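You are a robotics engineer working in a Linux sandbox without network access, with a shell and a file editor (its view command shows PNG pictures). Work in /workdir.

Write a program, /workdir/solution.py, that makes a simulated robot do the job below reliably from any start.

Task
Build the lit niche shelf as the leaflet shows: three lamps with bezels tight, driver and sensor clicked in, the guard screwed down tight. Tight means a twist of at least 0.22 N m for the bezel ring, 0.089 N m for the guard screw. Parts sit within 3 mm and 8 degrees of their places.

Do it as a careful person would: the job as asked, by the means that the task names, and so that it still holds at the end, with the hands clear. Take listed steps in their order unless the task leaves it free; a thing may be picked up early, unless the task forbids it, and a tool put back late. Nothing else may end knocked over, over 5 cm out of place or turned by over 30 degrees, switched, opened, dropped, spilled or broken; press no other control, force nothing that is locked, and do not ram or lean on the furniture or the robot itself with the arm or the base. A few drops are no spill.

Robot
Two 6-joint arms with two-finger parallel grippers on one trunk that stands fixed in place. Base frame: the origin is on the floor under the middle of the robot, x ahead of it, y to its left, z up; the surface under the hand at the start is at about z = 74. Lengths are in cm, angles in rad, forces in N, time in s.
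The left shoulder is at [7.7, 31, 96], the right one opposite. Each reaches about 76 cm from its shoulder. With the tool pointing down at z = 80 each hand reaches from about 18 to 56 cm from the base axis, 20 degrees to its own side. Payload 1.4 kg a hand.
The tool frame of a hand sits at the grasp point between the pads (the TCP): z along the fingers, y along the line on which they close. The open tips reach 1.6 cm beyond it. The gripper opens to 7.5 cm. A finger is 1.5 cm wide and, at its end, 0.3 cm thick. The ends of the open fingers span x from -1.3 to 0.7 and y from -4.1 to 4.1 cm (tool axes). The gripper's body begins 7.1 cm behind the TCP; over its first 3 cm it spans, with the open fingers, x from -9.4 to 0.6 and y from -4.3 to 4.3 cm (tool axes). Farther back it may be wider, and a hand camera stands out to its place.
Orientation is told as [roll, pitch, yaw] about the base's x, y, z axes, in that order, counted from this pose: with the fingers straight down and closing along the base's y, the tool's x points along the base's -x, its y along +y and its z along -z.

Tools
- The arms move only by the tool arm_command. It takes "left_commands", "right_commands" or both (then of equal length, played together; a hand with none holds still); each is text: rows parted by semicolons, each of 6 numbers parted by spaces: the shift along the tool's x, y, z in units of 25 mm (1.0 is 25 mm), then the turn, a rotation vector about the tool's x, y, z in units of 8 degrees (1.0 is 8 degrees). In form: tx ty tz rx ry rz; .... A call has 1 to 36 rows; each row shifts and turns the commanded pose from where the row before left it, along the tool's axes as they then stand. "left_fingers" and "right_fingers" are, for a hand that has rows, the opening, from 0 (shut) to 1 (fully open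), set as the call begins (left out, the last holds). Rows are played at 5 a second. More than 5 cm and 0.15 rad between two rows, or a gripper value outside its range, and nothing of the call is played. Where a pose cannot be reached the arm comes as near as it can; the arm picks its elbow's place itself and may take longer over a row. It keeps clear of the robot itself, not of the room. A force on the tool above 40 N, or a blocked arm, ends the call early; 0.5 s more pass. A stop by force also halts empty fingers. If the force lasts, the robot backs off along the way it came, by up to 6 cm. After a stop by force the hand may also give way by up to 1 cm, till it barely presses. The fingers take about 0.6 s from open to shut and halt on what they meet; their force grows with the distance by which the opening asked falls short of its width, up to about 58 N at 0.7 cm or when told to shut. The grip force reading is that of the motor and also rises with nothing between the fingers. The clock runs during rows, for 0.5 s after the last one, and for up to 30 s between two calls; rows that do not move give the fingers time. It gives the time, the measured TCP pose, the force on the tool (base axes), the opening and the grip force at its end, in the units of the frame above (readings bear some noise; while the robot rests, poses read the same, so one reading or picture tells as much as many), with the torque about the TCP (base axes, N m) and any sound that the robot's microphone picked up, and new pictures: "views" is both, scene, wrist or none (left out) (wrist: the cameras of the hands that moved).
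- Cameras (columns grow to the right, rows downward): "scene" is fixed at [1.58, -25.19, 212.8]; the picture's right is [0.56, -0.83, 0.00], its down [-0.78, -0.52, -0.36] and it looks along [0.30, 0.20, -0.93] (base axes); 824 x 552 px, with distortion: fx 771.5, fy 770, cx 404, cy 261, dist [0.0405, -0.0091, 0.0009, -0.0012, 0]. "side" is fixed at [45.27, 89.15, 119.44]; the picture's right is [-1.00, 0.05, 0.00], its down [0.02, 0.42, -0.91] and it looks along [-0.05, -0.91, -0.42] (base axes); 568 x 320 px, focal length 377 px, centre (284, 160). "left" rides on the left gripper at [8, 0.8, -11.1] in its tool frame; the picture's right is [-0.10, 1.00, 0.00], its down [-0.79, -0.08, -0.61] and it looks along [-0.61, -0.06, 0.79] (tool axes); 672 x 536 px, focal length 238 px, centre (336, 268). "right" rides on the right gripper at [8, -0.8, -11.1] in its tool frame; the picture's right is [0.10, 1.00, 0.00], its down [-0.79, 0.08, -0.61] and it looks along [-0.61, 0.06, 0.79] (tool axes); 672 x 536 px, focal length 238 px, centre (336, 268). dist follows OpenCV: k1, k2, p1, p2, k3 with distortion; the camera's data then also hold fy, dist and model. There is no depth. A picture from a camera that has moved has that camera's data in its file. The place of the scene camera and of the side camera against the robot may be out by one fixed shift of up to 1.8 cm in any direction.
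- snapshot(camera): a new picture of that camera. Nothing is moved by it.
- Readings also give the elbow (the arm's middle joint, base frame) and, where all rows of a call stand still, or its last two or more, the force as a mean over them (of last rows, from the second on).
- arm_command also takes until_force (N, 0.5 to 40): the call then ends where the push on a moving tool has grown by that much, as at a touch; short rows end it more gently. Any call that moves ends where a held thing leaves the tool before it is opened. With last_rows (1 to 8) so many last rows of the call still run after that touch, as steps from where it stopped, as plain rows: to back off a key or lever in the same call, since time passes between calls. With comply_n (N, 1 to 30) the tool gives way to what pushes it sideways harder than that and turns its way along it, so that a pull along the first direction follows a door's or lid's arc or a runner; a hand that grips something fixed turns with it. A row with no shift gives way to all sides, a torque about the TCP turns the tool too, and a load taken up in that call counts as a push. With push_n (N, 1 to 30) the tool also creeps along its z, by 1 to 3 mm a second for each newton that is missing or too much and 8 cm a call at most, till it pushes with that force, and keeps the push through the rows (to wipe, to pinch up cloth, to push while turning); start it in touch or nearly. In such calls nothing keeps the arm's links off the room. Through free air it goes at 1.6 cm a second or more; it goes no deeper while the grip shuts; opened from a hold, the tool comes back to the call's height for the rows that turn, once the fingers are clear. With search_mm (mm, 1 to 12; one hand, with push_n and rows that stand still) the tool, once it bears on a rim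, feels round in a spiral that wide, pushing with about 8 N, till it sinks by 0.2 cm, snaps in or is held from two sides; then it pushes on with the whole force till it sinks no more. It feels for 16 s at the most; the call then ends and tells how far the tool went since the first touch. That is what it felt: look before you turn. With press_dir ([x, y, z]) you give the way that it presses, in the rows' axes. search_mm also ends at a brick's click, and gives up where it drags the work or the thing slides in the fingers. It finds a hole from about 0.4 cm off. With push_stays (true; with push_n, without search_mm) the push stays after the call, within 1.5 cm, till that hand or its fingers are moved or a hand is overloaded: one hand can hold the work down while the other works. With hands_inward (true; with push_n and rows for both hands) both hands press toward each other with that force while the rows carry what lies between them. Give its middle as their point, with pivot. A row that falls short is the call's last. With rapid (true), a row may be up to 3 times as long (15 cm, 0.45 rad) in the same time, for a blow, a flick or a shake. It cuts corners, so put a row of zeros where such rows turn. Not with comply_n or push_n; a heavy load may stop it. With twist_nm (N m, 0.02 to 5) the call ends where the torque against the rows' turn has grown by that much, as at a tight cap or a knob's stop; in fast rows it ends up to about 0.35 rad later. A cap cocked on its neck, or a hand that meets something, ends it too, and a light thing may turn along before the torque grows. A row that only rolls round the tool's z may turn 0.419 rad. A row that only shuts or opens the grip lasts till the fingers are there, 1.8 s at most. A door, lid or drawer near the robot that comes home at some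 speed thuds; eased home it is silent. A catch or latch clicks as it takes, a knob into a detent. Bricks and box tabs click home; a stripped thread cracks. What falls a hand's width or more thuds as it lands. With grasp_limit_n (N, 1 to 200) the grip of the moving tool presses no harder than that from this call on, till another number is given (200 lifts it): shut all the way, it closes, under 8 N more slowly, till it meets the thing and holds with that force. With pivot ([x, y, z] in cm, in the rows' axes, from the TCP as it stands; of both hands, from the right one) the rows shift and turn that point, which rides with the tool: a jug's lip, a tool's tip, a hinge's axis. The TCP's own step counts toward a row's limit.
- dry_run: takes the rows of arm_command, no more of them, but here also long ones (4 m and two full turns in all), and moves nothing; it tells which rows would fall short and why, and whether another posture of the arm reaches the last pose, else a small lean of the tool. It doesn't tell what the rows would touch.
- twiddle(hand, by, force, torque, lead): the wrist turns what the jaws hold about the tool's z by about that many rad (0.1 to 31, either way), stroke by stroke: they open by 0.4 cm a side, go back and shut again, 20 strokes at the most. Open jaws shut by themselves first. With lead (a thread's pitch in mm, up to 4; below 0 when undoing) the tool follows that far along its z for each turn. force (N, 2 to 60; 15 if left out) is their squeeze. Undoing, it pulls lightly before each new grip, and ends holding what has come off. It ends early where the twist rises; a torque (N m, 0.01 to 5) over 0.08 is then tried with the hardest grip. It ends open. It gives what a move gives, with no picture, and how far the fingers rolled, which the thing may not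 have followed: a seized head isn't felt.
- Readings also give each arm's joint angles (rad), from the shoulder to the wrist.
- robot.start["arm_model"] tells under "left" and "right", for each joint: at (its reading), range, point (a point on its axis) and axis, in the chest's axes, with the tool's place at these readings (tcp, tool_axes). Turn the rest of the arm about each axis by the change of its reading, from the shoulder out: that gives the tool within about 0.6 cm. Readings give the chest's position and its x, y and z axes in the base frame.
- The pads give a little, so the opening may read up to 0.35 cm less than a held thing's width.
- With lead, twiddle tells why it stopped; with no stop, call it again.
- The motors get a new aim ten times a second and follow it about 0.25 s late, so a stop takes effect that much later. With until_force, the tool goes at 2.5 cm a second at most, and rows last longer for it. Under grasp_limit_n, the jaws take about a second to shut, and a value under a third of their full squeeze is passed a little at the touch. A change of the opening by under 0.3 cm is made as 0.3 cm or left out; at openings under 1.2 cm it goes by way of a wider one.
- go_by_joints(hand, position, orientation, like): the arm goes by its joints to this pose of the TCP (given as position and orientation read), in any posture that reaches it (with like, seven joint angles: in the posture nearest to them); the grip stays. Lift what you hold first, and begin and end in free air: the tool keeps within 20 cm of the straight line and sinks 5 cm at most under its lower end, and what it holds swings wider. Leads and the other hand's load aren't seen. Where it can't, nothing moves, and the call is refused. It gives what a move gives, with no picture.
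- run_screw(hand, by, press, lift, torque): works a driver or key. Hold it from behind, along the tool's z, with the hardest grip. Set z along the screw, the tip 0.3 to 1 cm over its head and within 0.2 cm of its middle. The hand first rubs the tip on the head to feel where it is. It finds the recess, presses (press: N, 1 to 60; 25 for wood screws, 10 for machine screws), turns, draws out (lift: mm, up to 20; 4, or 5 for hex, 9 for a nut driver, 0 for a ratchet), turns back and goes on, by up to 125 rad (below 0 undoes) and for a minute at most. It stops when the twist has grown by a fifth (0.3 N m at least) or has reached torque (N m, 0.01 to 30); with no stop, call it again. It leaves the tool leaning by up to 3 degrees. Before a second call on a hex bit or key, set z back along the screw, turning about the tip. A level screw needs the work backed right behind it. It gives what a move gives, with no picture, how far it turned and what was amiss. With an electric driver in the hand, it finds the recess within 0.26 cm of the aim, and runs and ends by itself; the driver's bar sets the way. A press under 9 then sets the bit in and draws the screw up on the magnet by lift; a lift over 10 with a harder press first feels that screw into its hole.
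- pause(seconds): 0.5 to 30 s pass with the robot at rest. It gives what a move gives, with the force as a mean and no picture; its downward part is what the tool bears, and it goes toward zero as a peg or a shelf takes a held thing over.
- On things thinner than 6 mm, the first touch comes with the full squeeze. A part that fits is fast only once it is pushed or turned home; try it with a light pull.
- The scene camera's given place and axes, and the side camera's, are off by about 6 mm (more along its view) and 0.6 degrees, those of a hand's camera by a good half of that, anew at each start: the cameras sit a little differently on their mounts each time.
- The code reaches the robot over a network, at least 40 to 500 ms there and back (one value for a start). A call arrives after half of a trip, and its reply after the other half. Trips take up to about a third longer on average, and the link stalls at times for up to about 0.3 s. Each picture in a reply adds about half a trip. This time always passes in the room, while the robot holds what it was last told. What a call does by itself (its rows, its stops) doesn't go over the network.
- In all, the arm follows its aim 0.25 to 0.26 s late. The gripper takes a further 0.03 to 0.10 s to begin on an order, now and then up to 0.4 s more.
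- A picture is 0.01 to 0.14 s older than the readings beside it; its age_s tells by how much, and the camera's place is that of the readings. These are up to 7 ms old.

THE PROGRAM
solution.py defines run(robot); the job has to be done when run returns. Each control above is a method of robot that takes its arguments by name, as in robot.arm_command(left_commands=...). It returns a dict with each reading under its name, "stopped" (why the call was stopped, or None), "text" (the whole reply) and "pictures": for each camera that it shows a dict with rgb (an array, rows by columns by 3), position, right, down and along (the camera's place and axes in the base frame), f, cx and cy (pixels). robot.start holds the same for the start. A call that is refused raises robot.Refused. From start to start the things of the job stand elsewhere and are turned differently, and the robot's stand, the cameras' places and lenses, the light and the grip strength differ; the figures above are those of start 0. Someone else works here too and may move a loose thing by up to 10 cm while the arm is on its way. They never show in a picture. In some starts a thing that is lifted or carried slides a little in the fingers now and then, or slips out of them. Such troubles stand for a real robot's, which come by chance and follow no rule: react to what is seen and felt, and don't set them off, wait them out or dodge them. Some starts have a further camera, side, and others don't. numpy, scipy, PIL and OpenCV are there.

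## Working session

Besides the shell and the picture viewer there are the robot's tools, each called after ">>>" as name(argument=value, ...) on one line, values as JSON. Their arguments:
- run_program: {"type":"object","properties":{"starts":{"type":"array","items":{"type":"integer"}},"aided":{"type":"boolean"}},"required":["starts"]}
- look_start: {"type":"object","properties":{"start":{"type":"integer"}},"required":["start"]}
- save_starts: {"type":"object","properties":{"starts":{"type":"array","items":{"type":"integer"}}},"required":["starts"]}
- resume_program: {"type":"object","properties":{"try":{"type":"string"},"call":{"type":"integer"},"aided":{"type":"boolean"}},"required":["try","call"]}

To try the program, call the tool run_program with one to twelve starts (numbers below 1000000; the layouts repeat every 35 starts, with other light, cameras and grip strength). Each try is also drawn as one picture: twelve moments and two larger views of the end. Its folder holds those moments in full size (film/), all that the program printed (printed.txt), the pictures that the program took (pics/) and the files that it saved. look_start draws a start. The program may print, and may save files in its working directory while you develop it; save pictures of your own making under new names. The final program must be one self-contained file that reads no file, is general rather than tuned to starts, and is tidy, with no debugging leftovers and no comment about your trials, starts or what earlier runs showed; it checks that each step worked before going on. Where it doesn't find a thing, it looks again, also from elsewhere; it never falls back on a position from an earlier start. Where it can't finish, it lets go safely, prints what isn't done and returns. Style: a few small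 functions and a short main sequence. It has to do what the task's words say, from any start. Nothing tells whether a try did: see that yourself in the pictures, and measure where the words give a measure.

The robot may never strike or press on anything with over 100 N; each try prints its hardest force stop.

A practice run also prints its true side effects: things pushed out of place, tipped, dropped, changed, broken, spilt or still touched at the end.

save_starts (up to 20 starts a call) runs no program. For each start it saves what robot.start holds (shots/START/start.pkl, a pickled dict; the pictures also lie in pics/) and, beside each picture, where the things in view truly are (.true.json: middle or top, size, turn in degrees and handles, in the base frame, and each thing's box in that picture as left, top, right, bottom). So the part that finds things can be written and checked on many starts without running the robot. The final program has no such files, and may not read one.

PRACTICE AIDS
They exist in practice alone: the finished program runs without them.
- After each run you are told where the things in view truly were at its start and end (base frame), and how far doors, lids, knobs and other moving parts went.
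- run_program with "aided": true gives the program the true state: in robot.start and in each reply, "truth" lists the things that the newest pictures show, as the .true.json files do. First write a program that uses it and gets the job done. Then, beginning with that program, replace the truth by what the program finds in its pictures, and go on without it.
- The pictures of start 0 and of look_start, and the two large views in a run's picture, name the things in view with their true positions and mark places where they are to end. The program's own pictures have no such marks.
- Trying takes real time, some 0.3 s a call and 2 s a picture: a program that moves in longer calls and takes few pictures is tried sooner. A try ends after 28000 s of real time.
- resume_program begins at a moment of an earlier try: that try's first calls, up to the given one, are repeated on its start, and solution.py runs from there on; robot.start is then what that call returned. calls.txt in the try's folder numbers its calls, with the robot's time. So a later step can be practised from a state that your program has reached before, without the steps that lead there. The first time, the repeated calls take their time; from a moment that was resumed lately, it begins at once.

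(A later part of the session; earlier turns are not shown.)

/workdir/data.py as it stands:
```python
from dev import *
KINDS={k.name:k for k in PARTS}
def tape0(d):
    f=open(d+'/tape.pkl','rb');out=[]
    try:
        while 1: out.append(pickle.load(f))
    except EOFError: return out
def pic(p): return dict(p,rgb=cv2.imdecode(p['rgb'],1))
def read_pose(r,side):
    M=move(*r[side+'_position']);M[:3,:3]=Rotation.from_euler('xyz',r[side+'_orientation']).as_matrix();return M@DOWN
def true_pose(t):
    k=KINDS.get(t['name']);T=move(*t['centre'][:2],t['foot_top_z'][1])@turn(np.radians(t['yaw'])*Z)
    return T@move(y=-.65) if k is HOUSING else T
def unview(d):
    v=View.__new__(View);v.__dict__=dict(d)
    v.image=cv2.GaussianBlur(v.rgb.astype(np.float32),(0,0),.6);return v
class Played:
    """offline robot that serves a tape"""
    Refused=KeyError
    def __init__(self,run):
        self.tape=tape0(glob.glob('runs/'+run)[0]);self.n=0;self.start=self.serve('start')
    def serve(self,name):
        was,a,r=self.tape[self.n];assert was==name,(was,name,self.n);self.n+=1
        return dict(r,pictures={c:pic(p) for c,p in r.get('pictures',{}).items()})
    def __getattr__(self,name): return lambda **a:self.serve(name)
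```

```bash
cd /workdir && cat t107.py | head -30; python3 t107.py 046_12:left:274-282 046_23:left:169-177 046_25:left:139-147 2>&1 | cut -c1-220; python3 t107.py 046_25:right:139-147 2>&1 | cut -c1-220
```

```text
# commanded against read pose, per call (commanded pose tracked from the rows)
from data import *
import sys
for spec in sys.argv[1:]:
    run,side,rng=spec.split(':'); lo,hi=map(int,rng.split('-')); tp=tape0('runs/'+run.replace('_','_start')); print(spec)
    C=read_pose(tp[0][2],side)
    for i in range(1,hi+1):
        n,a,r=tp[i]
        if n=='go_by_joints' and a['hand']==side:
            C=move(*a['position']); C[:3,:3]=Rotation.from_euler('xyz',a['orientation']).as_matrix(); C=C@DOWN
        if side+'_commands' in a:
            for row in a[side+'_commands'].split(';'): C=C@pose_of(np.array(row.split(),float)*np.repeat([2.5,np.radians(8)],3))
            if r['stopped']: C=read_pose(r,side)
            if i>=lo:
                T=read_pose(r,side); print(' ',i,'r%d'%(a[side+'_commands'].count(';')+1),'read',T[:3,3].round(2),'cmd-read',(10*(C-T)[:3,3]).round(1),'rot',(57*T[:3,:3]@step_of(inv(T)@C)[3:]).round(1),'F',r[side+'_contact_force'],r[side+'_width'])
046_12:left:274-282
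  274 r11 read [42.24 19.23 82.1 ] cmd-read [ 0.2 -1.6 -0.1] rot [ 0.2  0.  -0.1] F [-3.1, 1.3, 0.5] 4.05
  275 r11 read [42.22 19.13 82.28] cmd-read [ 0.2 -1.  -1.6] rot [0.1 0.2 0.1] F [-0.2, 0.4, 0.3] 4.05
  276 r1 read [42.21 19.13 82.27] cmd-read [ 0.3 -1.  -1.5] rot [0.1 0.2 0.1] F [0.2, 0.0, 1.3] 4.05
  277 r18 read [42.46 18.98 80.18] cmd-read [-2.3  0.1 -3.4] rot [0.  0.7 0. ] F [-0.8, 0.0, 2.0] 4.05
  278 r1 read [42.47 18.98 80.18] cmd-read [-2.4  0.1 -3.4] rot [0.  0.7 0. ] F [-0.4, -0.1, 1.5] 4.05
  279 r2 read [43.17 18.91 80.91] cmd-read [-6.4  0.3 -8.2] rot [ 0.2  1.7 -0.3] F [0.1, 0.1, 1.4] 4.05
  280 r2 read [42.79 19.05 80.41] cmd-read [-2.6 -1.1 -3.2] rot [-0.2  0.5 -0.3] F [-0.4, 0.5, 0.6] 5.74
  281 r4 read [42.73 19.16 83.35] cmd-read [ 1.4 -1.7  2.4] rot [-0.1 -0.3 -0. ] F [0.1, 1.7, -1.8] 5.74
  282 r1 read [42.71 19.08 83.35] cmd-read [ 1.6 -0.9  2.4] rot [-0.1 -0.3  0.1] F [0.4, -0.7, -0.2] 5.74
046_23:left:169-177
  169 r11 read [ 36.01 -10.17  81.89] cmd-read [ 0.3 -1.7 -1.3] rot [ 0.1 -0.   0.1] F [2.6, -3.0, 0.2] 4.07
  170 r1 read [ 36.01 -10.15  81.86] cmd-read [ 0.3 -1.9 -1. ] rot [ 0.  -0.1  0.1] F [0.7, -0.4, 0.9] 4.07
  171 r18 read [ 36.05 -10.3   80.19] cmd-read [-0.5 -1.4 -6.6] rot [ 0.4  0.2 -0.2] F [1.4, -0.2, 0.6] 4.07
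  172 r26 read [ 36.11 -10.43  80.07] cmd-read [-1.1 -0.1 -5.4] rot [0.3 0.3 0.2] F [2.6, -2.0, 0.9] 4.1
  173 r1 read [ 36.11 -10.43  80.07] cmd-read [-1.1 -0.1 -5.4] rot [0.3 0.3 0.2] F [1.9, -1.7, 1.2] 4.1
  174 r2 read [ 36.13 -10.38  80.07] cmd-read [ 0.7 -1.2 -1.8] rot [0.2 0.1 0.2] F [0.7, 0.4, 1.1] 4.1
  175 r2 read [ 36.45 -10.42  79.5 ] cmd-read [-2.5 -0.8  3.9] rot [ 0.4 -0.4 -0.4] F [5.9, -5.6, 0.0] 5.78
  176 r4 read [ 36.28 -10.37  82.33] cmd-read [ 1.3 -1.9  2.4] rot [-0.  -0.3 -0.1] F [2.7, -3.8, 0.2] 5.78
  177 r1 read [ 36.27 -10.35  82.3 ] cmd-read [ 1.4 -2.1  2.7] rot [-0.1 -0.3 -0.1] F [1.4, -2.1, -0.3] 5.78
046_25:left:139-147
  139 r11 read [29.54  9.85 81.45] cmd-read [-2.2  0.8 -2.1] rot [ 0.3  0.2 -0. ] F [0.8, -0.5, 0.2] 4.05
  140 r1 read [29.54  9.85 81.45] cmd-read [-2.2  0.8 -2.1] rot [ 0.3  0.2 -0. ] F [-0.6, 0.3, 0.3] 4.05
  141 r18 read [29.43  9.91 79.64] cmd-read [-0.9  0.9 -7.7] rot [ 0.4 -0.3  0.1] F [-2.3, 1.7, 7.2] 4.04
  142 r26 read [29.43  9.75 79.62] cmd-read [-0.9  2.5 -7.5] rot [ 0.9 -0.4  0.6] F [1.2, 1.1, 5.7] 4.05
  143 r1 read [29.43  9.75 79.62] cmd-read [-0.9  2.5 -7.5] rot [ 0.9 -0.4  0.6] F [0.3, 0.4, 5.4] 4.05
  144 r2 read [29.44 10.45 81.11] cmd-read [ -2.   -7.2 -16.3] rot [-0.9 -0.8 -0.4] F [2.2, -1.8, -1.5] 4.07
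  145 r2 read [29.4  10.41 81.09] cmd-read [ -1.6  -6.8 -16.1] rot [-0.9 -0.8 -0.4] F [0.7, 0.8, -0.7] 5.77
  146 r4 read [29.52 10.91 85.77] cmd-read [ -2.1  -4.7 -15.7] rot [-0.5 -0.8 -0.1] F [-1.2, 0.8, -2.5] 5.77
  147 r1 read [29.52 10.87 85.76] cmd-read [ -2.1  -4.3 -15.6] rot [-0.4 -0.7 -0.2] F [-0.8, 0.2, -1.8] 5.77
046_25:right:139-147
```

```bash
cd /workdir && python3 t103.py 046 bezel 2>&1 | cut -c1-230 | head -50
```

```text
10 315 bezel r 2 [-0.7  0.9 -0.5] lean 0.2 tw -0.1 | held [0. 0. 0.] 76.0 0 after 76.0 0
10 340 bezel r 2 [0.1 0.7 0.3] lean 0.3 tw 0.1 | held [-1.  0.  2.] 79.0 1 after 78.8 0
10 462 bezel r 2 [ 0.   0.4 -0.5] lean 0.2 tw -0.1 | held [0. 0. 0.] 78.8 1 after 78.8 0
10 584 bezel r 2 [-0.   0.2 -0.5] lean 0.2 tw -0.0 | held [0. 0. 0.] 78.8 1 after 78.8 0
12 425 bezel r 2 [ 0.4 -0.6  0.4] lean 0.2 tw -0.1 | held [0. 0. 0.] 76.0 0 after 76.0 0
12 451 bezel r 2 [0.1 0.3 0.4] lean 0.2 tw -0.1 | held [0. 0. 0.] 78.8 1 after 78.8 0
12 582 bezel r 6 [0.2 0.4 0.1] lean 1.0 tw 0.0 | held [0. 0. 0.] 78.8 1 after 78.8 0
12 705 bezel r 2 [-0.1  0.   0.4] lean 0.1 tw 0.3 | held [0. 0. 0.] 78.8 1 after 78.8 0
18 282 bezel r 2 [-0.5  0.3  0.2] lean 0.5 tw 0.1 | held [0. 0. 0.] 76.0 0 after 76.0 0
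18 316 bezel r 4 [-0.2  0.1 -0.6] lean 0.4 tw -0.2 | held [1. 1. 0.] 78.8 0 after 78.8 0
18 440 bezel r 2 [ 0.2 -0.4 -0.7] lean 0.1 tw -0.1 | held [ 0. -1.  0.] 78.8 1 after 78.8 0
18 559 bezel r 2 [-0.2  1.2  1.8] lean 0.1 tw 0.3 | held [ 0. 10.  1.] 79.1 1 after 79.0 20
18 663 bezel r 2 [-0.1 -0.1 -1.7] lean 0.3 tw 0.2 | held [-75. 488.  32.] 78.3 0 after 75.1 0
18 686 bezel r 2 [-0.6  0.8  1.4] lean 0.1 tw 0.2 | held [ 1. -5. -2.] 79.1 1 after 79.3 27
18 715 bezel r 2 [0.2 1.2 1.6] lean 0.1 tw 0.0 | held [-2. 11.  1.] 79.1 1 after 79.0 24
18 758 bezel r 6 [-5.1  7.7  2.5] lean 2.1 tw 0.3 | held [-2. 10.  0.] 79.0 22 after 79.0 5
25 361 bezel r 4 [-0.6 -2.4 -1. ] lean 0.2 tw 0.1 | held [0. 0. 0.] 76.0 0 after 76.0 0
25 387 bezel r 2 [-0.8 -0.8 -0.3] lean 0.6 tw 0.3 | held [0. 0. 0.] 78.8 1 after 78.8 0
25 510 bezel r 2 [ 0.2 -0.1 -0.4] lean 0.2 tw 0.0 | held [0. 0. 0.] 78.8 1 after 78.8 0
25 659 bezel r 2 [ 0.6 -0.1 -0.1] lean 0.3 tw -0.1 | held [0. 0. 1.] 78.9 1 after 78.8 0
26 412 bezel r 2 [ 0.3 -0.5 -0.1] lean 0.2 tw -0.1 | held [  2. 196.   0.] 76.0 0 after 76.0 0
26 436 bezel r 2 [-0.1  0.2 -0.3] lean 0.5 tw -0.1 | held [0. 0. 0.] 78.8 1 after 78.8 0
26 559 bezel r 2 [-0.  -0.   0.3] lean 0.5 tw -0.0 | held [0. 0. 0.] 78.8 1 after 78.8 0
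26 685 bezel r 2 [-0.3 -0.8 -0.3] lean 0.3 tw 0.1 | held [-1. -1.  2.] 79.0 2 after 78.8 0
3 408 bezel r 2 [-0.2 -0.  -0.5] lean 0.7 tw -0.2 | held [-89. 186.   9.] 76.0 0 after 75.1 0
3 433 bezel r 2 [ 0.3 -0.  -0.5] lean 0.3 tw 0.2 | held [0. 0. 0.] 78.8 0 after 78.8 0
3 553 bezel r 2 [-0.1  0.3 -0.3] lean 0.1 tw -0.0 | held [0. 0. 0.] 78.8 1 after 78.8 0
3 694 bezel r 2 [-1.1  0.5  1.8] lean 0.1 tw 0.1 | held [-2.  1.  3.] 79.1 1 after 78.8 0
30 282 bezel r 2 [ 0.6 -0.2 -1.8] lean 0.4 tw -0.3 | held [ 27. 215.   0.] 76.0 0 after 76.0 0
30 306 bezel r 2 [-0.3  0.6  1. ] lean 1.2 tw 0.1 | held [0. 0. 1.] 78.9 2 after 78.8 0
30 431 bezel r 4 [-0.2  0.3  0.8] lean 0.4 tw -0.1 | held [0. 1. 0.] 78.8 1 after 78.8 0
30 553 bezel r 2 [ 0.1  0.1 -0.6] lean 0.3 tw 0.1 | held [0. 0. 0.] 78.8 0 after 78.8 0
32 329 bezel r 2 [ 0.9  0.7 -1.7] lean 0.7 tw -0.2 | held [0. 0. 0.] 76.0 0 after 76.0 0
32 353 bezel r 2 [0.  0.6 0.3] lean 0.4 tw 0.3 | held [0. 0. 0.] 78.8 0 after 78.8 0
32 472 bezel r 2 [ 0.1  0.  -0.2] lean 0.4 tw 0.1 | held [0. 0. 0.] 78.8 1 after 78.8 0
32 592 bezel r 2 [-0.5  0.5 -0.2] lean 0.4 tw -0.2 | held [0. 0. 0.] 78.8 1 after 78.8 0
```

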